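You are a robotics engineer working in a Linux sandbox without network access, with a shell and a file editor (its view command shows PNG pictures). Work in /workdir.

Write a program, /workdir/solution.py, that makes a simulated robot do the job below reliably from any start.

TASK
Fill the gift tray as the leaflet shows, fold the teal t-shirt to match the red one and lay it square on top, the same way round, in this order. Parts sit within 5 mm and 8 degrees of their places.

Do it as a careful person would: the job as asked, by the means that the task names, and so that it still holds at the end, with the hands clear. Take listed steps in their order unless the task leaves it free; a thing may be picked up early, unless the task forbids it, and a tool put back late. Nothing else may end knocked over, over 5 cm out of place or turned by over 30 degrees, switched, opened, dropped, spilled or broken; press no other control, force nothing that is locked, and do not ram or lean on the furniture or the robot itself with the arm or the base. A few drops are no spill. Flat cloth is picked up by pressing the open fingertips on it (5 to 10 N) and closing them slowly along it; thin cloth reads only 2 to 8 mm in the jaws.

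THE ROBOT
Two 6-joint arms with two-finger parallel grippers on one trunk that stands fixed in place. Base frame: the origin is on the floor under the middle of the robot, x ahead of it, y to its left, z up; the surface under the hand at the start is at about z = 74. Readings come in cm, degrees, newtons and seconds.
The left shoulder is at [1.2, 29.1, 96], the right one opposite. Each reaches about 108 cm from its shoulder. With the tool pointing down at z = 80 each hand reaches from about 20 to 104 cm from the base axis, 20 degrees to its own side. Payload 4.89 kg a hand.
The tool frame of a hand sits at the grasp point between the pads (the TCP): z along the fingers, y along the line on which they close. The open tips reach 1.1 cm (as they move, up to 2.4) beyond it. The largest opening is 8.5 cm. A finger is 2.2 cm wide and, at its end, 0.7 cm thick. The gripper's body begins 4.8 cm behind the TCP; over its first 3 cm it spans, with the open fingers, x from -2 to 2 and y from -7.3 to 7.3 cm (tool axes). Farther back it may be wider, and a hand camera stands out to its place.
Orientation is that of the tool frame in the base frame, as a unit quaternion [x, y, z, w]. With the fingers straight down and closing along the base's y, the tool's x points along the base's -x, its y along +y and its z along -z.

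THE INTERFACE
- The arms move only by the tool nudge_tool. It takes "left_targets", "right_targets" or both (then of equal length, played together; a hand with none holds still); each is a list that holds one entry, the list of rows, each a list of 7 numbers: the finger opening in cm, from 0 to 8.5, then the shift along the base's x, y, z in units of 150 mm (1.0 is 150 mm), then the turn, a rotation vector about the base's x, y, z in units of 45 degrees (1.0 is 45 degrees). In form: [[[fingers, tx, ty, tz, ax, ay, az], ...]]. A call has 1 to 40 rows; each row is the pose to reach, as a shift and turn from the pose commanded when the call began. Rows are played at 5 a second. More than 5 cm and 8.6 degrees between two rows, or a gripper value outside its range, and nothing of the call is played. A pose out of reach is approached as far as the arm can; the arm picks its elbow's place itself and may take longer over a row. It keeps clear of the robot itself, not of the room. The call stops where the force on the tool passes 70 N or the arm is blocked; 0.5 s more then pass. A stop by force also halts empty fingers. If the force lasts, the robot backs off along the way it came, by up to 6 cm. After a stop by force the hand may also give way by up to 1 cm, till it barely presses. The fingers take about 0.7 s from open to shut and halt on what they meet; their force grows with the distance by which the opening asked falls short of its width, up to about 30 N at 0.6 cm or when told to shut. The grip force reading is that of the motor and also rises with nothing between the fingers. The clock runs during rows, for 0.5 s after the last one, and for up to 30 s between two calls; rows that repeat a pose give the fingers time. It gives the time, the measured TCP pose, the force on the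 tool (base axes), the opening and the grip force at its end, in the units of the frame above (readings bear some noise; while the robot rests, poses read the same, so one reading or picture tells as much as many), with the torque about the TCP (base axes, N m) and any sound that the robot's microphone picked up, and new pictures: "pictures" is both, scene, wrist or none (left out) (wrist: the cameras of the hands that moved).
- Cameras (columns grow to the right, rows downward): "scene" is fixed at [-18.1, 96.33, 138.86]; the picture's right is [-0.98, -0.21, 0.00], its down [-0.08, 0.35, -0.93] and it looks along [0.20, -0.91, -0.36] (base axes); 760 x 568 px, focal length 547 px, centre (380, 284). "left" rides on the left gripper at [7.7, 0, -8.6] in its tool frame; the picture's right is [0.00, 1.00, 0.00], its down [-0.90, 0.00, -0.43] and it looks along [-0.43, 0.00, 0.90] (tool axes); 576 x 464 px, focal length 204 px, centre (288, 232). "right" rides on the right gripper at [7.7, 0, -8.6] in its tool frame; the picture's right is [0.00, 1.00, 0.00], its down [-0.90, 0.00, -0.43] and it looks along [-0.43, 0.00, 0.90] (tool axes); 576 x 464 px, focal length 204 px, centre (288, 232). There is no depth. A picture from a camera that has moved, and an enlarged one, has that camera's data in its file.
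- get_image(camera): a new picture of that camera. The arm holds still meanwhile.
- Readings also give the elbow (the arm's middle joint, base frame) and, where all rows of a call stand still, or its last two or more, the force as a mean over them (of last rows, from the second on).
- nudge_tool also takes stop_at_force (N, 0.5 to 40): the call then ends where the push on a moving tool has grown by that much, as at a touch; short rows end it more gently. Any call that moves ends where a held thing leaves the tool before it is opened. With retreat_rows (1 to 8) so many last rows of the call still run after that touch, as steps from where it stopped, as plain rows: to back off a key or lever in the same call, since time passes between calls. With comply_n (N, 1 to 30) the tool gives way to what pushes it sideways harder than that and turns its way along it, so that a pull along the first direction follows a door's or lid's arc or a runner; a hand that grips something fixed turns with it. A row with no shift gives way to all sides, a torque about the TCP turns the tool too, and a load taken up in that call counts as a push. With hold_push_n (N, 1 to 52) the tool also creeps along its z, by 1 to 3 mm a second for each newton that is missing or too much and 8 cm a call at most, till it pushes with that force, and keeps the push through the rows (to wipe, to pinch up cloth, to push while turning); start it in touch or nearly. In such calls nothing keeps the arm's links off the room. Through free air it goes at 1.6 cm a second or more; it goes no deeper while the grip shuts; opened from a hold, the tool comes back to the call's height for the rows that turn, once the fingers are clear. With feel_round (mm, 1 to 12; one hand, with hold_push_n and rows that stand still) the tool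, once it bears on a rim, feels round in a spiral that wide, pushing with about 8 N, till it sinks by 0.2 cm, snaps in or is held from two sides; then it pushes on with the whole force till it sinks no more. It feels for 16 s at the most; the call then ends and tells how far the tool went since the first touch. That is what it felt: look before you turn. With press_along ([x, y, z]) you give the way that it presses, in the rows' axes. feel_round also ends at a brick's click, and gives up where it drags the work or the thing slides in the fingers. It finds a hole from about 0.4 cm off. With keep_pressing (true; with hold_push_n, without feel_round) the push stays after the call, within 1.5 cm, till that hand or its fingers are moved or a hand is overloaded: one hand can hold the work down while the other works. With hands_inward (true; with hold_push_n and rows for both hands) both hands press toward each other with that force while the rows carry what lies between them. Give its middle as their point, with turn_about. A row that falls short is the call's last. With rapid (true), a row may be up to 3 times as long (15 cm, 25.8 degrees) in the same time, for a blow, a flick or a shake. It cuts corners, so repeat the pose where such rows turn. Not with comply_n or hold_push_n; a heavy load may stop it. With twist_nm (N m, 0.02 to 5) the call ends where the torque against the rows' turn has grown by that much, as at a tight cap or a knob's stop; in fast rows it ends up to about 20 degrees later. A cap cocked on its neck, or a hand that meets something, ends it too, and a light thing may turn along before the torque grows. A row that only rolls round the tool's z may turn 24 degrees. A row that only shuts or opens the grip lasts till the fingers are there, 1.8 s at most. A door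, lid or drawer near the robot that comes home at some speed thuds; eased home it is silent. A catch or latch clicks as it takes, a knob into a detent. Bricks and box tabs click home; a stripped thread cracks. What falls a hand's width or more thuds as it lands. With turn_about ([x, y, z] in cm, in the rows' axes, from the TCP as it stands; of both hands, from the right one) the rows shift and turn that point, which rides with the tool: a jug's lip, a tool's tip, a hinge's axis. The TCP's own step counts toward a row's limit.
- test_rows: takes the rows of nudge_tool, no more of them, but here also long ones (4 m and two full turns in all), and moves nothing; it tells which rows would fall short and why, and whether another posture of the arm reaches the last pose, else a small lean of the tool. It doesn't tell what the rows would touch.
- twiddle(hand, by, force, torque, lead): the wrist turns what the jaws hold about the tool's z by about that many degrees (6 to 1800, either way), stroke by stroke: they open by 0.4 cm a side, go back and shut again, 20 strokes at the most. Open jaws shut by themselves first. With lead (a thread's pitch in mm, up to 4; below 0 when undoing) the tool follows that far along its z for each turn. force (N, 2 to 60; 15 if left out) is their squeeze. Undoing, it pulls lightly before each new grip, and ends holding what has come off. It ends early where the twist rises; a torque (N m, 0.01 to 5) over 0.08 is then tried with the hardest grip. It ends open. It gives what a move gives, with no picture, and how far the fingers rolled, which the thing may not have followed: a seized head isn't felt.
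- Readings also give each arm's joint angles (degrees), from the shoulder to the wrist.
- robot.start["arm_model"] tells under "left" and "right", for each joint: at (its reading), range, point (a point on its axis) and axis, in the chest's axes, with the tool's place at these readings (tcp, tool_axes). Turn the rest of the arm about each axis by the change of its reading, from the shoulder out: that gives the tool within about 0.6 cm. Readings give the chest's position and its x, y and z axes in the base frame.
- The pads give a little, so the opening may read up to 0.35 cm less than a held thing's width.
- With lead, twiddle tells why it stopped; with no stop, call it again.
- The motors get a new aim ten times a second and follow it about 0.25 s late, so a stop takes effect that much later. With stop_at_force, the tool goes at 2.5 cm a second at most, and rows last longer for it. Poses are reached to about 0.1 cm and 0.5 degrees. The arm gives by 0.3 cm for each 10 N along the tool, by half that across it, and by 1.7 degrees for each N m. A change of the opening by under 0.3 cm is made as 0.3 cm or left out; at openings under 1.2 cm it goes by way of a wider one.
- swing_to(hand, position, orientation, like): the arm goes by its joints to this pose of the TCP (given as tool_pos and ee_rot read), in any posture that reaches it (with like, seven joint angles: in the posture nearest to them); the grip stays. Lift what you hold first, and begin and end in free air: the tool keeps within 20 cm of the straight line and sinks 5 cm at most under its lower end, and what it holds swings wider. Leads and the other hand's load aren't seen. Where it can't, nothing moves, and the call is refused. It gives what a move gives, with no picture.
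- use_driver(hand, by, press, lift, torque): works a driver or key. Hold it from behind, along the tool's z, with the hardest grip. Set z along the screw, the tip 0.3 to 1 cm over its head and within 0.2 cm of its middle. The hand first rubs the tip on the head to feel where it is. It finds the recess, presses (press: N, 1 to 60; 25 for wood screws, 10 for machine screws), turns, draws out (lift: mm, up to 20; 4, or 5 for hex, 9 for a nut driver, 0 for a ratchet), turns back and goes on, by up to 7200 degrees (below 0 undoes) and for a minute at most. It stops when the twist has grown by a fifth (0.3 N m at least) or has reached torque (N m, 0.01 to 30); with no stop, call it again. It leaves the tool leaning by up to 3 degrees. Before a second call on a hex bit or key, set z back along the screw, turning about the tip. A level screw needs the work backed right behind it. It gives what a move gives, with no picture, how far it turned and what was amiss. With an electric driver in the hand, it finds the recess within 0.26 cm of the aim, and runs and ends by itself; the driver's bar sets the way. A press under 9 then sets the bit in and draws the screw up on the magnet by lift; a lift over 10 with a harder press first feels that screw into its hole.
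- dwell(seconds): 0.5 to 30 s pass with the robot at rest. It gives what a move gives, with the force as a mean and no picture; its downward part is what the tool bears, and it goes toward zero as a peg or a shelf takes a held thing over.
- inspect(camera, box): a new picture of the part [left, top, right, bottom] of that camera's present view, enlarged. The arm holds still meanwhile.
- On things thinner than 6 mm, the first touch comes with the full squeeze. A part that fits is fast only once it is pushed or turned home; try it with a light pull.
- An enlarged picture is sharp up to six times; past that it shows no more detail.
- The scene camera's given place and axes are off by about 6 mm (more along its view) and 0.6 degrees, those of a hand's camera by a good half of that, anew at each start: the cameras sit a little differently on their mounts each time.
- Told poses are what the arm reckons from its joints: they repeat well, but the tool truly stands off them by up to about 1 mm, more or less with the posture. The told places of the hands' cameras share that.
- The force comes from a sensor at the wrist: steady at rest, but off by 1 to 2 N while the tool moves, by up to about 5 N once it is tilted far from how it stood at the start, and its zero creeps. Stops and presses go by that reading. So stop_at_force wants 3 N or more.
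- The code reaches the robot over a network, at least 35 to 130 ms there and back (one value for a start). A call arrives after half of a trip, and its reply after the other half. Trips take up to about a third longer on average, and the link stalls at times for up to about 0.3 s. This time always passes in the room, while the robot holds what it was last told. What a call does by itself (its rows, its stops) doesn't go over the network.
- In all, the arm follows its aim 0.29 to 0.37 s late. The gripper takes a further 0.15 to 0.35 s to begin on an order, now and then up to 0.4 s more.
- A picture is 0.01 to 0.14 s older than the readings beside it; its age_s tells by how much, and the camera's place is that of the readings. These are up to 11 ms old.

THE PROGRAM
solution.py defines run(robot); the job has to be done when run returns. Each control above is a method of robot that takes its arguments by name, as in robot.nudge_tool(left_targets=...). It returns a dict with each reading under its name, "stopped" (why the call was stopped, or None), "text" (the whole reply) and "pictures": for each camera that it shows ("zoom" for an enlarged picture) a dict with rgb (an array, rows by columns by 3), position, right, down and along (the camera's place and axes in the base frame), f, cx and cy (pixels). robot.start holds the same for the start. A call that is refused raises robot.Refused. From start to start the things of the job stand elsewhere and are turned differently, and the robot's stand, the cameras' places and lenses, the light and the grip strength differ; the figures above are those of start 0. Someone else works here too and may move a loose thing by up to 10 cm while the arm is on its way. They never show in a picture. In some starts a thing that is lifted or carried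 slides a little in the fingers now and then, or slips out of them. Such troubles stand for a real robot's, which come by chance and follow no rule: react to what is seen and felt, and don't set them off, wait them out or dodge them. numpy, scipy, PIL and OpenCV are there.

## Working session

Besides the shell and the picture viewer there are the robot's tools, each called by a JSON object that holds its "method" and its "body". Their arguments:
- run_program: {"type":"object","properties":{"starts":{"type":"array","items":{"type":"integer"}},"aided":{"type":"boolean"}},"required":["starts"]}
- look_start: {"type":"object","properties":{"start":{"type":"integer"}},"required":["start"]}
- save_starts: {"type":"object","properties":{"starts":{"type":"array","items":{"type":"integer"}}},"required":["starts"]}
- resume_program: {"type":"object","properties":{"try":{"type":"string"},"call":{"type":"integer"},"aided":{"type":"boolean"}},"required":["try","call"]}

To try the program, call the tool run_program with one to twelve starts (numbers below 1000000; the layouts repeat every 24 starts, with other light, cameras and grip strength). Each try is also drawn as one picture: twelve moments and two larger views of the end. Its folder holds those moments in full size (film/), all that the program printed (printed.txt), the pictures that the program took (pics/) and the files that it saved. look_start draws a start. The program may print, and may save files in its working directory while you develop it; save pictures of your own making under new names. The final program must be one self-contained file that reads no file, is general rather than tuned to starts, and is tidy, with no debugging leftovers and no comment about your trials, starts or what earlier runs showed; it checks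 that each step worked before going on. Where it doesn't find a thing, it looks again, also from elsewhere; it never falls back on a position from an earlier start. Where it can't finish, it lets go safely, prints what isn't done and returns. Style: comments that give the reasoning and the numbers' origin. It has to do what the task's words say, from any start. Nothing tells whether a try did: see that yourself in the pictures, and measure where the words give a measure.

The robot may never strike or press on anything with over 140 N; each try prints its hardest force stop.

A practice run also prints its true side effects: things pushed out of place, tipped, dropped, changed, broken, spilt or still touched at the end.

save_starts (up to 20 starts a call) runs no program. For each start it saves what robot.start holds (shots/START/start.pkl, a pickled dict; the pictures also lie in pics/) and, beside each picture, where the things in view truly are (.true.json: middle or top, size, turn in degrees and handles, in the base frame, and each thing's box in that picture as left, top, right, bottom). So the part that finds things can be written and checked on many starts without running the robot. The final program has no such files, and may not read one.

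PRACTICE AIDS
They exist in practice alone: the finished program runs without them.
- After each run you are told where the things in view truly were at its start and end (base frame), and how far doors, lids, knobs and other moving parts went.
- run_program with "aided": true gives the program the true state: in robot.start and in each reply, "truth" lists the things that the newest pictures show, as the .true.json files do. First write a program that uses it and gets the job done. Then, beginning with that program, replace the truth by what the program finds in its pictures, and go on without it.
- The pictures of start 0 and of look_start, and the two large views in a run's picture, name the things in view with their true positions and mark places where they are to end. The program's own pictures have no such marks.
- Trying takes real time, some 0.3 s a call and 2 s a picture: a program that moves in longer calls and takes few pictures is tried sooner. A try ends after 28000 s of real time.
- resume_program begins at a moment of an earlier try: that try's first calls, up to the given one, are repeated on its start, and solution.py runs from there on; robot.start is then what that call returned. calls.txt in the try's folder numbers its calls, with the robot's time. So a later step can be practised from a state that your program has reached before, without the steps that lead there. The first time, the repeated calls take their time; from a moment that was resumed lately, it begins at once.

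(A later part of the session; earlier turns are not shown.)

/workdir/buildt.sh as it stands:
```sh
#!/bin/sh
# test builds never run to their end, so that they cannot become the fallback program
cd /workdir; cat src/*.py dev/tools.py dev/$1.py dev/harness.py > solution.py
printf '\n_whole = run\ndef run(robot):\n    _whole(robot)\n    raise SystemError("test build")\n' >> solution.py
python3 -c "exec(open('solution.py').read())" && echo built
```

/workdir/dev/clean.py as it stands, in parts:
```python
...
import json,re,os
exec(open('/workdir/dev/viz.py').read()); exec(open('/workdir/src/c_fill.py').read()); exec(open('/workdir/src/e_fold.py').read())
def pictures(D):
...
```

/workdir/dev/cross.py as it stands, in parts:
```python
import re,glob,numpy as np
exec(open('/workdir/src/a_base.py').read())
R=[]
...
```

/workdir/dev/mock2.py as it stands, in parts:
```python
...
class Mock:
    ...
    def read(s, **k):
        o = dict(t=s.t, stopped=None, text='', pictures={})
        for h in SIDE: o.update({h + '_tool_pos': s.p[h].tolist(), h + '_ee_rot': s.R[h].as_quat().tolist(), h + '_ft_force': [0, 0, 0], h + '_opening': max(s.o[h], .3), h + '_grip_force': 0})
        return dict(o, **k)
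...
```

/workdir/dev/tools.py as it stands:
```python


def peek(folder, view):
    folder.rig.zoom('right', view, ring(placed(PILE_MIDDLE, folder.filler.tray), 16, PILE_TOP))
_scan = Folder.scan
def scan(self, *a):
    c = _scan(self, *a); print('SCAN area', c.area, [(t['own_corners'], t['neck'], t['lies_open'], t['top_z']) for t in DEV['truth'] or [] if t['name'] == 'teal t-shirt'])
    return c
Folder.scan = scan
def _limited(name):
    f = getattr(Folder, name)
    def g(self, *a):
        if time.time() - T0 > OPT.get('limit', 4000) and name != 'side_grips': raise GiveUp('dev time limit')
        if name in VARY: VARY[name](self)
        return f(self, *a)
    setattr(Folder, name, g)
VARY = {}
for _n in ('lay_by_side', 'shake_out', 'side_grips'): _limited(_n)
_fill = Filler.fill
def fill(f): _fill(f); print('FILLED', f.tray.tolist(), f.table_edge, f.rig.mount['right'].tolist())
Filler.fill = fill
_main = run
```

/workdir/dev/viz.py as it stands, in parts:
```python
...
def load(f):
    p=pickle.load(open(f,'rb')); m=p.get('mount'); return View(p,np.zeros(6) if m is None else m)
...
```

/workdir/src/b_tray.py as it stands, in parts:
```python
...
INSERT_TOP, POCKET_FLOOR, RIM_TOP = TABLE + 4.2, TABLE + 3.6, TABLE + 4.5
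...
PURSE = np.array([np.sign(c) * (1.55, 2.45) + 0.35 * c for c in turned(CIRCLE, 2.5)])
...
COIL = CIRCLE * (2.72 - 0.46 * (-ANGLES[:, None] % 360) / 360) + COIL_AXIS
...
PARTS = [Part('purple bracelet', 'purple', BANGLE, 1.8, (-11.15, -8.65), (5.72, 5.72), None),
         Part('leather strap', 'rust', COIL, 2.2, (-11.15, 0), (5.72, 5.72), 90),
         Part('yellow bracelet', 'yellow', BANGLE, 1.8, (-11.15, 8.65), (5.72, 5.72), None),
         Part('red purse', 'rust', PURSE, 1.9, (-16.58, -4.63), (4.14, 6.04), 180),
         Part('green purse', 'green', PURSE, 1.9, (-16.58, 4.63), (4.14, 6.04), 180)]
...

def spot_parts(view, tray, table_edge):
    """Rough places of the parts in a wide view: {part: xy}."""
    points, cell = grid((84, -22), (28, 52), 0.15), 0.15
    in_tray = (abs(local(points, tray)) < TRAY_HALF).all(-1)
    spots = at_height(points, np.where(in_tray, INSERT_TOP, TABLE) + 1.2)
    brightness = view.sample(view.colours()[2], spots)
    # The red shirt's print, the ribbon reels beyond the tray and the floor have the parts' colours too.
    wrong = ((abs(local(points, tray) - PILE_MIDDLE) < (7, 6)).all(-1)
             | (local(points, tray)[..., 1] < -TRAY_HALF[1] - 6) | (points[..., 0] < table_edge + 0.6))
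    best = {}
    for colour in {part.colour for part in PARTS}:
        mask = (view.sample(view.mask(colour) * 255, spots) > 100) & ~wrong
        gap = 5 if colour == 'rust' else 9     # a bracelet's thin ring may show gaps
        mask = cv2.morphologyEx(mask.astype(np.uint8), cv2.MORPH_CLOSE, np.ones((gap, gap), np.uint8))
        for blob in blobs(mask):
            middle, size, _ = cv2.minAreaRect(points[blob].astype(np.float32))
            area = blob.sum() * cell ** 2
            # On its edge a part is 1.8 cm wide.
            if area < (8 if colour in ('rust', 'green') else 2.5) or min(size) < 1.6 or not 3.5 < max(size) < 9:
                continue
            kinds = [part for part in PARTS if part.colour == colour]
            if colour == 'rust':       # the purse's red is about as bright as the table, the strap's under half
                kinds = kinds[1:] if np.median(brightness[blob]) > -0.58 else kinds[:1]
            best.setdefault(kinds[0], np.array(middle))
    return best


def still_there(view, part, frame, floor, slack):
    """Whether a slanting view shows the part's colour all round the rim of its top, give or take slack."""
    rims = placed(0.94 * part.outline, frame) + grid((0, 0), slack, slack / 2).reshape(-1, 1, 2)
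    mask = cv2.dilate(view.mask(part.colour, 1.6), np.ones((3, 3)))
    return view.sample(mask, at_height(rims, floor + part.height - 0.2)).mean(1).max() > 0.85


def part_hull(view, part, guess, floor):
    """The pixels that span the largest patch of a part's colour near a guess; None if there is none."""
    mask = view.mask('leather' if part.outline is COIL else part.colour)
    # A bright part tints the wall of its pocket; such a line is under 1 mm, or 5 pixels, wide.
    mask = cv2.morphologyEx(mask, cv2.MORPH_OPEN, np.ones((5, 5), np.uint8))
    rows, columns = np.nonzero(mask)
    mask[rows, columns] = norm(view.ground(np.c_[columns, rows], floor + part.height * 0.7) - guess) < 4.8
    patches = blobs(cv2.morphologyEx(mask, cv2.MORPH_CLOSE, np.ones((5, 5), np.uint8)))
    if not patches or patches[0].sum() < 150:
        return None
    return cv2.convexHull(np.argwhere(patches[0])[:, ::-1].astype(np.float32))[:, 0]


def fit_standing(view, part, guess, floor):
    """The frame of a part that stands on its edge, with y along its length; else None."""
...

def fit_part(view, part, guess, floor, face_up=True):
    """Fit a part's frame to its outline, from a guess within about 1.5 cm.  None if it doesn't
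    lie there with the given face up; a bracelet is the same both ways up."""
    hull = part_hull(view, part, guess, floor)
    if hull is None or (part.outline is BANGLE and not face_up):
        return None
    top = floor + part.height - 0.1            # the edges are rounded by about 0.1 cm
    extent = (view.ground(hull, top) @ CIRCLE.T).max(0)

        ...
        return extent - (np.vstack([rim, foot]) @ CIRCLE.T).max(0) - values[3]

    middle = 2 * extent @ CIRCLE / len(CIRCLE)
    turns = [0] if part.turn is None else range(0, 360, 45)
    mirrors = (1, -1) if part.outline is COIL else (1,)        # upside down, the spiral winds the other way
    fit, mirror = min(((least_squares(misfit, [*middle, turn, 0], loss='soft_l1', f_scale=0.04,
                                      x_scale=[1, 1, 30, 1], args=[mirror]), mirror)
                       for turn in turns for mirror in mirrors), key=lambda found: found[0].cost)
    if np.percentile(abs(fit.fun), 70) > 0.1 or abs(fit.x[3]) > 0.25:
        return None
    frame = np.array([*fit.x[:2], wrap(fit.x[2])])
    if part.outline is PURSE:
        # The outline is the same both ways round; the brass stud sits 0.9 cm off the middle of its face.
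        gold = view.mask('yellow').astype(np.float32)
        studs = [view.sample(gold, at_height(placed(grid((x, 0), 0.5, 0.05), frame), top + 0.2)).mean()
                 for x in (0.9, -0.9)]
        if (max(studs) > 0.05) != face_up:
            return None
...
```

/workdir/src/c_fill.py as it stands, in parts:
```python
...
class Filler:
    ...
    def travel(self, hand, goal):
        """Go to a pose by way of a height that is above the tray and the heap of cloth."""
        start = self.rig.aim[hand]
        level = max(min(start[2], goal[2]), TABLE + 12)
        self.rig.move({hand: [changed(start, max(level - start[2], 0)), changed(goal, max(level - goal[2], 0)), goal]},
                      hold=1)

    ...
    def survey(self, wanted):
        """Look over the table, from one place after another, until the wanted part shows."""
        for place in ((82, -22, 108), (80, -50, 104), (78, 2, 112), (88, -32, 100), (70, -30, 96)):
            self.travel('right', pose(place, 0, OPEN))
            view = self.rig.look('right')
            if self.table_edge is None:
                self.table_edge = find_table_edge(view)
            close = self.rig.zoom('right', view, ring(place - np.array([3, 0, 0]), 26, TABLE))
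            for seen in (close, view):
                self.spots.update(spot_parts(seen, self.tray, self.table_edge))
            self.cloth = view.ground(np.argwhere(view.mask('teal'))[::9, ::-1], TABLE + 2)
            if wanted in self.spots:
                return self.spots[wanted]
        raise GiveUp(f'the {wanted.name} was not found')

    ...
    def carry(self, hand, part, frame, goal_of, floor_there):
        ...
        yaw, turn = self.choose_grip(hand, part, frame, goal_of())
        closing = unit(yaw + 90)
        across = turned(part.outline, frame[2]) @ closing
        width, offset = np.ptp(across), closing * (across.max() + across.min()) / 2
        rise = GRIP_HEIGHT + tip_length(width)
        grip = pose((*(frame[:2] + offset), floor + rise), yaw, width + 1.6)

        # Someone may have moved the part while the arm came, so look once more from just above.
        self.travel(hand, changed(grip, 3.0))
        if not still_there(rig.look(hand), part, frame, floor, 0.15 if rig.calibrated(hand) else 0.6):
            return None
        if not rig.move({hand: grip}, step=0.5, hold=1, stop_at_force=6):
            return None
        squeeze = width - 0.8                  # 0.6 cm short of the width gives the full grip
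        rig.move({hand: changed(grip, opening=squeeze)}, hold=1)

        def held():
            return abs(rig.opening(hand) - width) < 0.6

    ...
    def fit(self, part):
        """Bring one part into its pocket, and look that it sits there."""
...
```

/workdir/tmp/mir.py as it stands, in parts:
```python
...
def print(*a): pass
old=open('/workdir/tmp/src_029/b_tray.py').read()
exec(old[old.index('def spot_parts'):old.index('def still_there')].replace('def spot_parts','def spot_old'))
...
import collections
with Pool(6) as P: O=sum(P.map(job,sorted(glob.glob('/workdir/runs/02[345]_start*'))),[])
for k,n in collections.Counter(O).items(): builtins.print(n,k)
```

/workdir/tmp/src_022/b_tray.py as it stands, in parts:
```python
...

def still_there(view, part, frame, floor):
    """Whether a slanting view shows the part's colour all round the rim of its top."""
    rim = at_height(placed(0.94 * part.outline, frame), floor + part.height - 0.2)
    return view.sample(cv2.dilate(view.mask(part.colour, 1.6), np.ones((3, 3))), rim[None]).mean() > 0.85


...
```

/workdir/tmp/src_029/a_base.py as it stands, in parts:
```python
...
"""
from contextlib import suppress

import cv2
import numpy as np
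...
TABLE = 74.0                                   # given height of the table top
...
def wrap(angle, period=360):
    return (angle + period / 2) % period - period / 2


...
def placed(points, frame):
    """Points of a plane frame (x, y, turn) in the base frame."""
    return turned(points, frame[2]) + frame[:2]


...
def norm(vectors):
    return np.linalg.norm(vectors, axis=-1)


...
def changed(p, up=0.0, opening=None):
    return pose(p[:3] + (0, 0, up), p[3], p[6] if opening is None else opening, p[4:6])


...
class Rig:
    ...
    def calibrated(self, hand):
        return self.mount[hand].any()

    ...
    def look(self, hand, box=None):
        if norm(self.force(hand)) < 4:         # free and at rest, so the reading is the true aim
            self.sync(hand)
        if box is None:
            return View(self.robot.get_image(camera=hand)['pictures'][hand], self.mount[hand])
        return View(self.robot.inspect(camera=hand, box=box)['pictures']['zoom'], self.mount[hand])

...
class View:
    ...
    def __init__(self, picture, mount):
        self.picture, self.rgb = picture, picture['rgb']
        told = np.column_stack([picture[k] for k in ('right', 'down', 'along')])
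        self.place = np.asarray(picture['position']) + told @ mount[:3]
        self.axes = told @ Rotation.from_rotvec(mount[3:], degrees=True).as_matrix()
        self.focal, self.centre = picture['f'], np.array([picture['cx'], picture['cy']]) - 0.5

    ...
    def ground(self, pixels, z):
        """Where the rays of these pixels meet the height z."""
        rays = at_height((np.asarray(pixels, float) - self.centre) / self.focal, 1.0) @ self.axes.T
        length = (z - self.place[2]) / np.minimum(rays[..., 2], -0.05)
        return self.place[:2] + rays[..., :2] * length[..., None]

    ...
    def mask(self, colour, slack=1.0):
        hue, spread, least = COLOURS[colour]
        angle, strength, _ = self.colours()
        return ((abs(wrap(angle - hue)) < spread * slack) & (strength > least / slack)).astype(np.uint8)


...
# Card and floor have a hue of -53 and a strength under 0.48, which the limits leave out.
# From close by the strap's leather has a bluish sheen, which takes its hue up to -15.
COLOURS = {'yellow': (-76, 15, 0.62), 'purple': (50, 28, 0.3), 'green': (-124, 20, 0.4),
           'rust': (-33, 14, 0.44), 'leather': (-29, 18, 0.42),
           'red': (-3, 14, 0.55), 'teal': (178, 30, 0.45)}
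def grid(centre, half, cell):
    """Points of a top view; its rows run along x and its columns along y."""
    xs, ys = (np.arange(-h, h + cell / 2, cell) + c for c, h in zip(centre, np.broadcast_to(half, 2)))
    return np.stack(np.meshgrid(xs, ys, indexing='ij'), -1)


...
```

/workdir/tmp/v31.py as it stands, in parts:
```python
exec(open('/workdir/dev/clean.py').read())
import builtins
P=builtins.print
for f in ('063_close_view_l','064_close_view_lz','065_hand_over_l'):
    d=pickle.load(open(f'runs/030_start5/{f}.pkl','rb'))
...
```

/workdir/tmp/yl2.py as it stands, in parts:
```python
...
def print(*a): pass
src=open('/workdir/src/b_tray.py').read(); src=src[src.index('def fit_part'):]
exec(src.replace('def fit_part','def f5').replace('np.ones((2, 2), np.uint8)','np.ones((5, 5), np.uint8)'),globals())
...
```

```bash
cd /workdir; cat > tmp/v32.py <<'EOF'
exec(open('/workdir/dev/clean.py').read())
import builtins
P=builtins.print
src=open('src/b_tray.py').read()
exec(src[src.index('def fit_part'):].replace("    if np.percentile(abs(fit.fun), 70)","    P('   res',np.percentile(abs(fit.fun), 70).round(3),fit.x.round(2))\n    if np.percentile(abs(fit.fun), 70)"))
for f in sorted(glob.glob('runs/0*_start*/*_lz.pkl')):
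    if 'measure' in f or 'close_view' in f:
        v=load(f); mid=v.ground(np.array(v.rgb.shape[1::-1])/2,TABLE+1.9); P(f); fit_part(v,PARTS[3],mid,TABLE)
EOF
python3 tmp/v32.py | head -50; grep -c . runs/022_start29/log.txt; grep -A1 hand_over_l runs/022_start29/log.txt | cut -c1-150 | head; grep -n "still_there" -A6 tmp/src_029/b_tray.py | head -12; ls tmp | grep -E 'src_|final_'
```

```text
runs/013_start5/033_measure_lz.pkl
   res 0.036 [ 84.    6.1 128.8  -0.2]
runs/015_start5/039_measure_lz.pkl
   res 0.03 [ 84.    6.1 128.6  -0.2]
runs/022_start29/039_measure_lz.pkl
   res 0.022 [ 83.5   6.  128.8  -0.1]
runs/022_start29/044_measure_lz.pkl
   res 0.021 [ 83.5   6.  308.8  -0.1]
runs/022_start29/049_measure_lz.pkl
   res 0.023 [ 83.5   6.  308.8  -0.1]
runs/022_start29/054_measure_lz.pkl
   res 0.021 [ 83.5   6.  128.7  -0.1]
runs/022_start29/059_measure_lz.pkl
   res 0.022 [ 83.5   6.  128.8  -0.1]
runs/022_start29/064_measure_lz.pkl
   res 0.025 [ 83.5   6.  128.7  -0.1]
runs/022_start29/069_measure_lz.pkl
   res 0.021 [ 83.5   6.  308.8  -0.1]
runs/022_start29/074_measure_lz.pkl
   res 0.023 [ 83.5   6.1 308.8  -0.1]
runs/024_start53/039_measure_lz.pkl
   res 0.03 [ 83.7   6.2 308.8  -0.2]
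runs/030_start5/064_close_view_lz.pkl
   res 0.032 [ 84.    6.1 128.9  -0.2]
runs/030_start5/069_close_view_lz.pkl
   res 0.034 [ 84.    6.1 128.6  -0.2]
runs/030_start5/074_close_view_lz.pkl
   res 0.032 [ 84.    6.1 128.7  -0.2]
runs/030_start5/079_close_view_lz.pkl
   res 0.03 [ 84.    6.1 128.8  -0.2]
runs/030_start5/084_close_view_lz.pkl
   res 0.035 [ 84.    6.1 128.6  -0.2]
runs/030_start5/089_close_view_lz.pkl
   res 0.031 [ 84.    6.1 128.7  -0.2]
runs/030_start5/094_close_view_lz.pkl
   res 0.033 [ 84.    6.1 308.5  -0.2]
runs/030_start5/099_close_view_lz.pkl
   res 0.034 [ 84.    6.  128.6  -0.2]
runs/030_start5/104_close_view_lz.pkl
   res 0.035 [ 84.    6.1 308.7  -0.2]
runs/030_start5/109_close_view_lz.pkl
   res 0.03 [ 84.    6.1 128.7  -0.2]
196
#81 pic 040_hand_over_l
#82 t113.0 r153 hand_over<fit<fill | l [66.0, 36.0, 106.0] F[-0.1, 0.4, -0.5] o8.52 g0.1 
--
#91 pic 045_hand_over_l
#92 t128.6 r173 hand_over<fit<fill | l [66.0, 36.0, 106.0] F[0.0, 0.5, -0.8] o8.52 g0.1 
--
#101 pic 050_hand_over_l
#102 t144.3 r190 hand_over<fit<fill | l [65.9, 36.0, 106.0] F[0.0, 0.4, -0.5] o8.52 g0.1 
--
#111 pic 055_hand_over_l
171:def still_there(view, part, frame, floor, slack):
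172-    """Whether a slanting view shows the part's colour all round the rim of its top, give or take slack."""
173-    rims = placed(0.94 * part.outline, frame) + grid((0, 0), slack, slack / 2).reshape(-1, 1, 2)
174-    mask = cv2.dilate(view.mask(part.colour, 1.6), np.ones((3, 3)))
175-    return view.sample(mask, at_height(rims, floor + part.height - 0.2)).mean(1).max() > 0.85
176-
177-
final_028.py
final_029.py
src_0030
src_022
src_023
src_024
src_025
src_028
src_029
```

```bash
cd /workdir; python3 - <<'EOF'
import re
def sub(f,a,b):
    s=open(f).read(); assert s.count(a)==1,(f,a,s.count(a)); open(f,'w').write(s.replace(a,b))
sub('src/a_base.py',"""# From close by the strap's leather has a bluish sheen, which takes its hue up to -15.
""","""# From close by the strap's leather has a bluish sheen, which takes its hue up to -15,
# and the red purse's back is orange.
""")
sub('src/a_base.py',"'leather': (-29, 18, 0.42),","'leather': (-29, 18, 0.42), 'orange': (-51, 9, 0.85),")
sub('src/a_base.py',"self.picture, self.rgb = picture, picture['rgb']","self.picture, self.rgb, self.calibrated = picture, picture['rgb'], mount.any()")
sub('src/b_tray.py',"""    mask = view.mask('leather' if part.outline is COIL else part.colour)
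""","""    mask = view.mask('leather' if part.outline is COIL else part.colour)
    if part.outline is PURSE and part.colour == 'rust':
        mask |= view.mask('orange')
""")
sub('src/b_tray.py',"""    if np.percentile(abs(fit.fun), 70) > 0.1 or abs(fit.x[3]) > 0.25:
""","""    # A camera that is off by 1.5 cm along its view shows the outline 0.2 cm too wide or too narrow.
    if np.percentile(abs(fit.fun), 70) > 0.1 or abs(fit.x[3]) > (0.25 if view.calibrated else 0.45):
""")
sub('src/b_tray.py','''def still_there(view, part, frame, floor, slack):
    """Whether a slanting view shows the part's colour all round the rim of its top, give or take slack."""
    rims = placed(0.94 * part.outline, frame) + grid((0, 0), slack, slack / 2).reshape(-1, 1, 2)
''','''def still_there(view, part, frame, floor):
    """Whether a slanting view shows the part's colour all round the rim of its top, give or take 0.15 cm."""
    rims = placed(0.94 * part.outline, frame) + grid((0, 0), 0.15, 0.075).reshape(-1, 1, 2)
''')
sub('src/c_fill.py',"""        self.travel(hand, changed(grip, 3.0))
        if not still_there(rig.look(hand), part, frame, floor, 0.15 if rig.calibrated(hand) else 0.6):
""","""        # A camera that is not calibrated is too rough for that; its hand goes by touch and grip width.
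        self.travel(hand, changed(grip, 3.0))
        if rig.calibrated(hand) and not still_there(rig.look(hand), part, frame, floor):
""")
sub('src/b_tray.py','''def spot_parts(view, tray, table_edge):
    """Rough places of the parts in a wide view: {part: xy}."""''','''def spot_parts(view, tray, table_edge, width):
    """Rough places of the parts that show at least this wide in a wide view: {part: xy}."""''')
sub('src/b_tray.py',"""            # On its edge a part is 1.8 cm wide.
            if area < (8 if colour in ('rust', 'green') else 2.5) or min(size) < 1.6 or not 3.5 < max(size) < 9:
""","""            if area < (8 if colour in ('rust', 'green') else 2.5) or min(size) < width or not 3 <= max(size) <= 9:
""")
sub('src/c_fill.py','''        """Look over the table, from one place after another, until the wanted part shows."""
        for place in ((82, -22, 108), (80, -50, 104), (78, 2, 112), (88, -32, 100), (70, -30, 96)):
''','''        """Look over the table, from one place after another, until the wanted part shows.  A part on
        its edge is only 1.8 cm wide, but so is a piece of one, so such patches count last."""
        places = (82, -22, 108), (80, -50, 104), (78, 2, 112), (88, -32, 100), (70, -30, 96)
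        for width, place in product((3, 1.6), places):
''')
sub('src/c_fill.py',"spot_parts(seen, self.tray, self.table_edge))","spot_parts(seen, self.tray, self.table_edge, width))")
sub('src/a_base.py',"from contextlib import suppress\n","from contextlib import suppress\nfrom itertools import product\n")
EOF
grep -n "product\|ROUNDS" src/*.py; cat dev/viz.py | head -4
cat > tmp/v33.py <<'EOF'
exec(open('/workdir/dev/clean.py').read())
import builtins,collections
from multiprocessing import Pool
P=builtins.print
old=open('/workdir/tmp/src_029/b_tray.py').read()
exec(old[old.index('def fit_part'):].replace('def fit_part','def fit_old'))
def job(D):
    L=open(D+'/log.txt').read().split('\n'); out=[]
    for k,(a,b) in enumerate(zip(L,L[1:])):
        if re.search('(measure|close_view)_[lr]z',a) and 'fit_part red' in b:
            v=load(D+'/'+a.split()[-1]+'.pkl'); part=PARTS[3]; floor=POCKET_FLOOR if v.place[2]>98.2 else TABLE
            mid=v.ground(np.array(v.rgb.shape[1::-1])/2,floor+1.9)
            A,B,C,S=fit_old(v,part,mid,floor),fit_part(v,part,mid,floor),fit_part(v,part,mid,floor,False),fit_standing(v,part,mid,floor)
            T=[t for t in (v.picture['truth'] or []) if 'purse' in t['name'] and norm(t['centre'][:2]-mid)<2.5]
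            tilt=T[0]['tilt'] if T else None
            d=None if A is None or B is None else (bool(norm(A[:2]-B[:2])<.03 and abs(wrap(A[2]-B[2]))<.5))
            e=None
            for R in (C,S):
                if R is not None and T and tilt: e=(round(float(norm(R[:2]-T[0]['centre'][:2])),1),round(float(wrap(R[2]-T[0]['yaw']-90,180))))
            out.append((tilt,'old',A is not None,'up',B is not None,'down',C is not None,'stand',S is not None,'same',d,e))
    return out
with Pool(6) as Q: O=sum(Q.map(job,sorted(glob.glob('/workdir/runs/02[345]_start*')+glob.glob('/workdir/runs/030_start*'))),[])
for k,n in collections.Counter(O).items(): P(n,k)
EOF
time python3 tmp/v33.py
```

```text
src/a_base.py:15:from itertools import product
src/c_fill.py:100:        for width, place in product((3, 1.6), places):
src/e_fold.py:13:ROUNDS = 36                    # of laying the shirt down, before the work is given up
src/e_fold.py:389:            if self.rounds > ROUNDS:
src/e_fold.py:574:                if self.rounds > ROUNDS - 7:   # too few are left for a new start
import pickle,glob,time,sys
exec(''.join(open('/workdir/src/'+f).read() for f in ('a_base.py','b_tray.py','d_shirt.py')))
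np.set_printoptions(precision=1,suppress=True,linewidth=200)
def load(f):
163 (0, 'old', True, 'up', True, 'down', False, 'stand', False, 'same', True, None)
1 (0, 'old', True, 'up', True, 'down', False, 'stand', False, 'same', False, None)
2 (90, 'old', False, 'up', False, 'down', False, 'stand', True, 'same', None, (0.1, 0))
2 (180, 'old', False, 'up', False, 'down', True, 'stand', False, 'same', None, (0.0, 1))
2 (90, 'old', False, 'up', False, 'down', False, 'stand', True, 'same', None, (0.0, 0))
27 (180, 'old', False, 'up', False, 'down', True, 'stand', False, 'same', None, (0.1, 0))
6 (180, 'old', False, 'up', False, 'down', True, 'stand', False, 'same', None, (0.1, 1))
10 (180, 'old', False, 'up', False, 'down', True, 'stand', False, 'same', None, (0.0, -1))
11 (180, 'old', False, 'up', False, 'down', True, 'stand', False, 'same', None, (0.0, 0))
real	0m30.471s
user	0m54.172s
sys	0m5.127s
```

```bash
cd /workdir; for D in runs/028_start* runs/029_start*; do echo $D $(tail -1 $D/calls.txt | cut -c1-40) $(( ( $(stat -c %Y $D/calls.txt) - $(stat -c %Y $(ls -tr $D/pics/*.png | head -1)) ) / 60 )) $(cat $D/printed.txt | head -2); done
```

```text
runs/028_start100 671 1195.5 s nudge_tool 0
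runs/028_start101 1058 2006.2 s nudge_tool 0 Not done: fold the teal shirt onto the red one; check the parts (the teal shirt could not be spread out)
runs/028_start102 348 564.1 s nudge_tool 0
runs/028_start103 505 886.0 s nudge_tool 0
runs/028_start104 596 1028.2 s nudge_tool 0
runs/028_start105 303 459.4 s nudge_tool 0
runs/028_start106 355 567.5 s nudge_tool 0
runs/028_start107 651 1137.6 s nudge_tool 0
runs/028_start108 730 1267.3 s nudge_tool 0
runs/028_start109 273 421.0 s nudge_tool 0
runs/028_start110 332 529.9 s nudge_tool 0
runs/028_start111 385 593.5 s nudge_tool 0
runs/029_start112 333 549.5 s nudge_tool 0
runs/029_start113 405 672.3 s nudge_tool 0
runs/029_start114 397 640.2 s nudge_tool 0
runs/029_start115 342 550.9 s nudge_tool 0
runs/029_start116 318 473.9 s nudge_tool 0
runs/029_start117 145 173.8 s nudge_tool 0 Not done: fill the tray; fold the teal shirt onto the red one; check the parts (the red purse is not in its pocket)
runs/029_start118 411 691.5 s nudge_tool 0
runs/029_start119 498 866.9 s nudge_tool 0
runs/029_start120 445 742.7 s nudge_tool 0
runs/029_start121 528 870.5 s nudge_tool 0
runs/029_start122 372 613.0 s nudge_tool 0
runs/029_start123 433 729.5 s nudge_tool 0
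```

```bash
cd /workdir; sed -i "s/d=None if A is None or B is None else (bool(norm(A\[:2\]-B\[:2\])<.03 and abs(wrap(A\[2\]-B\[2\]))<.5))/d=None if A is None or B is None else (bool(norm(A[:2]-B[:2])<.03 and abs(wrap(A[2]-B[2]))<.5) or str((D,a,(A-B).round(2).tolist())))/" tmp/v33.py; python3 tmp/v33.py | grep runs; ./buildt.sh p12
```

```text
1 (0, 'old', True, 'up', True, 'down', False, 'stand', False, 'same', "('/workdir/runs/024_start53', '#109 pic 050_measure_rz', [0.01, -0.0, 0.76])", None)
built
```

{"method": "run_program", "body": {"starts": [4,5,6,8,9,10,11,29], "aided": true}}

```text
start 4: the program crashed; ended at 585 s after 339 calls; force stops 0; side effects: none; picture: runs/031_start4/film.png
truly, at the start (base frame, cm): gift bracelet middle [68.5, -37.9, 74.9], turned -41.0 degrees; coiled leather strap middle [85.2, -37.1, 75.1], turned 3.0 degrees; gift bracelet middle [70.7, -18.3, 74.9], turned 51.0 degrees; coin purse middle [72.8, -28.2, 74.9], turned -158.0 degrees; coin purse middle [73.7, -2.8, 74.9], turned -17.0 degrees; teal t-shirt middle [92.9, -22.1, 77.0], its own corners (two of the hem, then the upper outer ends) [[89.3, -21.5, 74.1], [89.3, -15.7, 74.2], [88.0, -19.7, 76.3], [96.3, -21.6, 74.1]], the middle of its top edge [95.2, -15.3, 74.3], 21% lying open; card gift tray middle [83.5, -58.0, 76.2], turned -90.0 degrees
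truly, at the end (base frame, cm): gift bracelet middle [72.5, -49.3, 78.5], turned -43.0 degrees; coiled leather strap middle [72.3, -58.0, 78.7], turned -90.0 degrees; gift bracelet middle [72.3, -66.6, 78.5], turned -57.0 degrees; coin purse middle [67.0, -53.2, 78.8], turned -91.0 degrees; coin purse middle [67.0, -62.6, 78.5], turned -90.0 degrees; teal t-shirt middle [92.9, -22.1, 77.0], its own corners (two of the hem, then the upper outer ends) [[89.3, -21.5, 74.1], [89.3, -15.7, 74.2], [88.0, -19.7, 76.3], [96.3, -21.6, 74.1]], the middle of its top edge [95.2, -15.3, 74.3], 21% lying open; card gift tray middle [83.5, -58.0, 76.2], turned -90.0 degrees; folded red t-shirt middle [89.0, -57.9, 75.4], turned -90.0 degrees; leaflet middle [114.2, -50.6, 87.3], turned -91.0 degrees
Traceback (most recent call last):
  File "solution.py", line 1762, in run
    raise SystemError("test build")
SystemError: test build

start 5: the program crashed; ended at 457 s after 273 calls; force stops 0; side effects: none; picture: runs/031_start5/film.png
truly, at the start (base frame, cm): gift bracelet middle [77.7, -19.6, 74.9], turned -133.0 degrees; coiled leather strap middle [74.3, -30.7, 75.1], turned -94.0 degrees; gift bracelet middle [69.3, -11.1, 74.9], turned -177.0 degrees; coin purse middle [82.0, -8.3, 74.9], turned 85.0 degrees; coin purse middle [83.7, 6.0, 74.9], turned -141.0 degrees; teal t-shirt middle [100.8, -17.3, 77.0], its own corners (two of the hem, then the upper outer ends) [[97.3, -16.3, 74.1], [98.0, -10.4, 74.2], [96.3, -14.2, 76.3], [104.2, -17.1, 74.1]], the middle of its top edge [103.9, -10.8, 74.3], 21% lying open; card gift tray middle [88.5, -53.0, 76.2], turned -90.0 degrees
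truly, at the end (base frame, cm): gift bracelet middle [77.3, -44.2, 78.5], turned -153.0 degrees; coiled leather strap middle [77.4, -52.9, 78.7], turned -90.0 degrees; gift bracelet middle [77.4, -61.6, 78.5], turned 160.0 degrees; coin purse middle [72.0, -48.4, 78.5], turned -90.0 degrees; coin purse middle [72.0, -57.6, 78.5], turned -90.0 degrees; teal t-shirt middle [100.8, -17.3, 77.0], its own corners (two of the hem, then the upper outer ends) [[97.3, -16.3, 74.1], [98.0, -10.4, 74.2], [96.3, -14.2, 76.3], [104.2, -17.1, 74.1]], the middle of its top edge [103.9, -10.8, 74.3], 21% lying open; card gift tray middle [88.5, -53.0, 76.2], turned -90.0 degrees; folded red t-shirt middle [94.0, -52.9, 75.4], turned -90.0 degrees
Traceback (most recent call last):
  File "solution.py", line 1762, in run
    raise SystemError("test build")
SystemError: test build

start 6: the program crashed; ended at 573 s after 336 calls; force stops 0; side effects: none; picture: runs/031_start6/film.png
truly, at the start (base frame, cm): gift bracelet middle [72.8, -30.0, 74.9], turned -19.0 degrees; coiled leather strap middle [83.8, -32.7, 75.1], turned 80.0 degrees; gift bracelet middle [76.8, -8.3, 74.9], turned 91.0 degrees; coin purse middle [71.2, -21.3, 74.9], turned 78.0 degrees; coin purse middle [78.9, 6.4, 74.9], turned 154.0 degrees; teal t-shirt middle [94.6, -11.1, 77.0], its own corners (two of the hem, then the upper outer ends) [[91.6, -8.9, 74.1], [94.3, -3.7, 74.2], [91.4, -6.6, 76.3], [97.8, -12.1, 74.1]], the middle of its top edge [99.7, -6.1, 74.3], 21% lying open; card gift tray middle [88.5, -53.0, 76.2], turned -90.0 degrees
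truly, at the end (base frame, cm): gift bracelet middle [77.3, -44.3, 78.5], turned -29.0 degrees; coiled leather strap middle [77.4, -52.9, 78.7], turned -90.0 degrees; gift bracelet middle [77.5, -61.6, 78.5], turned -130.0 degrees; coin purse middle [72.0, -48.4, 78.5], turned -89.0 degrees; coin purse middle [71.9, -57.6, 78.5], turned -89.0 degrees; teal t-shirt middle [94.6, -11.1, 77.0], its own corners (two of the hem, then the upper outer ends) [[91.6, -8.9, 74.1], [94.3, -3.7, 74.2], [91.4, -6.6, 76.3], [97.8, -12.1, 74.1]], the middle of its top edge [99.7, -6.1, 74.3], 21% lying open; card gift tray middle [88.5, -53.0, 76.2], turned -90.0 degrees; folded red t-shirt middle [94.0, -52.9, 75.4], turned -90.0 degrees
Traceback (most recent call last):
  File "solution.py", line 1762, in run
    raise SystemError("test build")
SystemError: test build

start 8: the program crashed; ended at 610 s after 346 calls; force stops 0; side effects: none; picture: runs/031_start8/film.png
truly, at the start (base frame, cm): gift bracelet middle [73.6, -34.6, 74.9], turned -70.0 degrees; coiled leather strap middle [85.0, -30.1, 75.1], turned 106.0 degrees; gift bracelet middle [71.4, -22.3, 74.9], turned -95.0 degrees; coin purse middle [81.2, -21.4, 74.9], turned -76.0 degrees; coin purse middle [75.8, -6.6, 74.9], turned 45.0 degrees; teal t-shirt middle [97.8, -14.4, 77.0], its own corners (two of the hem, then the upper outer ends) [[94.1, -14.3, 74.1], [93.3, -8.5, 74.2], [92.6, -12.6, 76.3], [101.0, -13.4, 74.1]], the middle of its top edge [99.2, -7.4, 74.3], 21% lying open; card gift tray middle [88.5, -53.0, 76.2], turned -90.0 degrees
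truly, at the end (base frame, cm): gift bracelet middle [77.3, -44.4, 78.5], turned 95.0 degrees; coiled leather strap middle [77.4, -53.0, 78.7], turned -90.0 degrees; gift bracelet middle [77.6, -61.6, 78.5], turned -105.0 degrees; coin purse middle [72.0, -48.4, 78.5], turned -90.0 degrees; coin purse middle [72.0, -57.6, 78.5], turned -90.0 degrees; teal t-shirt middle [97.8, -14.4, 77.0], its own corners (two of the hem, then the upper outer ends) [[94.1, -14.3, 74.1], [93.3, -8.5, 74.2], [92.6, -12.6, 76.3], [101.0, -13.4, 74.1]], the middle of its top edge [99.2, -7.4, 74.3], 21% lying open; card gift tray middle [88.5, -53.0, 76.2], turned -90.0 degrees; folded red t-shirt middle [94.0, -52.9, 75.4], turned -90.0 degrees
Traceback (most recent call last):
  File "solution.py", line 1762, in run
    raise SystemError("test build")
SystemError: test build

start 9: the program crashed; ended at 597 s after 346 calls; force stops 0; side effects: none; picture: runs/031_start9/film.png
truly, at the start (base frame, cm): gift bracelet middle [70.7, -19.4, 74.9], turned -133.0 degrees; coiled leather strap middle [65.7, -33.0, 75.1], turned -120.0 degrees; gift bracelet middle [75.2, -3.7, 74.9], turned -166.0 degrees; coin purse middle [74.2, -38.8, 74.9], turned -38.0 degrees; coin purse middle [90.3, -38.9, 74.9], turned -128.0 degrees; teal t-shirt middle [90.4, -22.4, 77.0], its own corners (two of the hem, then the upper outer ends) [[86.8, -21.4, 74.1], [87.5, -15.6, 74.2], [85.8, -19.4, 76.3], [93.8, -22.2, 74.1]], the middle of its top edge [93.4, -15.8, 74.3], 21% lying open; card gift tray middle [83.5, -58.0, 76.2], turned -90.0 degrees; folded red t-shirt middle [89.0, -57.9, 75.4], turned -90.0 degrees
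truly, at the end (base frame, cm): gift bracelet middle [72.4, -49.4, 78.5], turned 55.0 degrees; coiled leather strap middle [72.4, -58.0, 78.7], turned -90.0 degrees; gift bracelet middle [72.4, -66.7, 78.5], turned -176.0 degrees; coin purse middle [67.0, -53.3, 78.5], turned -90.0 degrees; coin purse middle [67.0, -62.7, 78.5], turned -90.0 degrees; teal t-shirt middle [90.4, -22.4, 76.9], its own corners (two of the hem, then the upper outer ends) [[86.8, -21.4, 74.2], [87.5, -15.6, 74.2], [85.7, -19.3, 76.3], [93.8, -22.2, 74.1]], the middle of its top edge [93.4, -15.8, 74.2], 21% lying open; card gift tray middle [83.5, -58.0, 76.2], turned -90.0 degrees; folded red t-shirt middle [89.0, -57.9, 75.4], turned -90.0 degrees; leaflet middle [114.9, -57.0, 87.3], turned -90.0 degrees
Traceback (most recent call last):
  File "solution.py", line 1762, in run
    raise SystemError("test build")
SystemError: test build

start 10: the program crashed; ended at 621 s after 346 calls; force stops 0; side effects: none; picture: runs/031_start10/film.png
truly, at the start (base frame, cm): gift bracelet middle [80.0, -28.3, 74.9], turned 35.0 degrees; coiled leather strap middle [90.3, -33.1, 75.1], turned 169.0 degrees; gift bracelet middle [82.0, -0.7, 74.9], turned -106.0 degrees; coin purse middle [71.9, -17.1, 74.9], turned 114.0 degrees; coin purse middle [71.0, -9.1, 74.9], turned 24.0 degrees; teal t-shirt middle [96.0, -15.6, 77.0], its own corners (two of the hem, then the upper outer ends) [[92.4, -14.9, 74.1], [92.6, -9.1, 74.2], [91.2, -13.0, 76.3], [99.4, -15.1, 74.1]], the middle of its top edge [98.5, -8.8, 74.3], 21% lying open; card gift tray middle [88.5, -53.0, 76.2], turned -90.0 degrees; folded red t-shirt middle [93.9, -52.9, 75.4], turned -90.0 degrees
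truly, at the end (base frame, cm): gift bracelet middle [77.2, -44.4, 78.5], turned -111.0 degrees; coiled leather strap middle [77.3, -53.0, 78.7], turned -90.0 degrees; gift bracelet middle [77.2, -61.6, 78.5], turned -126.0 degrees; coin purse middle [71.9, -48.4, 78.5], turned -90.0 degrees; coin purse middle [71.9, -57.7, 78.5], turned -90.0 degrees; teal t-shirt middle [96.0, -15.6, 77.0], its own corners (two of the hem, then the upper outer ends) [[92.4, -14.9, 74.1], [92.6, -9.1, 74.2], [91.2, -13.0, 76.3], [99.4, -15.1, 74.1]], the middle of its top edge [98.5, -8.8, 74.3], 21% lying open; card gift tray middle [88.5, -53.0, 76.2], turned -90.0 degrees; folded red t-shirt middle [93.9, -52.9, 75.4], turned -90.0 degrees
Traceback (most recent call last):
  File "solution.py", line 1762, in run
    raise SystemError("test build")
SystemError: test build

start 11: the program crashed; ended at 564 s after 336 calls; force stops 0; side effects: none; picture: runs/031_start11/film.png
truly, at the start (base frame, cm): gift bracelet middle [69.6, -39.3, 74.9], turned -120.0 degrees; coiled leather strap middle [84.1, -38.3, 75.1], turned 81.0 degrees; gift bracelet middle [69.7, -21.1, 74.9], turned 31.0 degrees; coin purse middle [72.2, -30.8, 74.9], turned -33.0 degrees; coin purse middle [72.4, -12.5, 74.9], turned -104.0 degrees; teal t-shirt middle [93.8, -19.5, 77.0], its own corners (two of the hem, then the upper outer ends) [[90.1, -19.2, 74.1], [89.6, -13.3, 74.2], [88.7, -17.4, 76.3], [97.1, -18.7, 74.1]], the middle of its top edge [95.5, -12.5, 74.3], 21% lying open
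truly, at the end (base frame, cm): gift bracelet middle [72.4, -49.3, 78.5], turned -168.0 degrees; coiled leather strap middle [72.3, -57.9, 78.7], turned -90.0 degrees; gift bracelet middle [72.4, -66.6, 78.5], turned -70.0 degrees; coin purse middle [67.0, -53.3, 78.5], turned -90.0 degrees; coin purse middle [67.0, -62.6, 78.5], turned -90.0 degrees; teal t-shirt middle [93.8, -19.5, 77.0], its own corners (two of the hem, then the upper outer ends) [[90.1, -19.2, 74.1], [89.6, -13.3, 74.2], [88.7, -17.4, 76.3], [97.1, -18.7, 74.1]], the middle of its top edge [95.5, -12.5, 74.3], 21% lying open; card gift tray middle [83.5, -58.0, 76.2], turned -90.0 degrees; folded red t-shirt middle [89.0, -57.9, 75.4], turned -90.0 degrees; leaflet middle [114.9, -57.0, 87.3], turned -90.0 degrees
Traceback (most recent call last):
  File "solution.py", line 1762, in run
    raise SystemError("test build")
SystemError: test build

start 29: the program crashed; ended at 483 s after 279 calls; force stops 0; side effects: none; picture: runs/031_start29/film.png
truly, at the start (base frame, cm): gift bracelet middle [77.7, -19.6, 74.9], turned -133.0 degrees; coiled leather strap middle [74.3, -30.7, 75.1], turned -94.0 degrees; gift bracelet middle [69.3, -11.1, 74.9], turned -177.0 degrees; coin purse middle [82.0, -8.3, 74.9], turned 85.0 degrees; coin purse middle [83.7, 6.0, 74.9], turned -141.0 degrees; teal t-shirt middle [100.8, -17.3, 77.0], its own corners (two of the hem, then the upper outer ends) [[97.3, -16.3, 74.1], [98.0, -10.4, 74.2], [96.3, -14.2, 76.3], [104.2, -17.1, 74.1]], the middle of its top edge [103.9, -10.8, 74.3], 21% lying open; card gift tray middle [88.5, -53.0, 76.2], turned -90.0 degrees
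truly, at the end (base frame, cm): gift bracelet middle [77.4, -44.3, 78.5], turned -154.0 degrees; coiled leather strap middle [77.3, -52.9, 78.7], turned -88.0 degrees; gift bracelet middle [77.2, -61.6, 78.5], turned 174.0 degrees; coin purse middle [71.9, -48.3, 78.5], turned -91.0 degrees; coin purse middle [71.9, -57.5, 78.5], turned -90.0 degrees; teal t-shirt middle [100.8, -17.3, 77.0], its own corners (two of the hem, then the upper outer ends) [[97.3, -16.3, 74.1], [98.0, -10.4, 74.2], [96.3, -14.2, 76.3], [104.2, -17.1, 74.1]], the middle of its top edge [103.9, -10.8, 74.3], 21% lying open; card gift tray middle [88.5, -53.0, 76.2], turned -90.0 degrees; folded red t-shirt middle [94.0, -52.9, 75.4], turned -90.0 degrees
Traceback (most recent call last):
  File "solution.py", line 1762, in run
    raise SystemError("test build")
SystemError: test build
```

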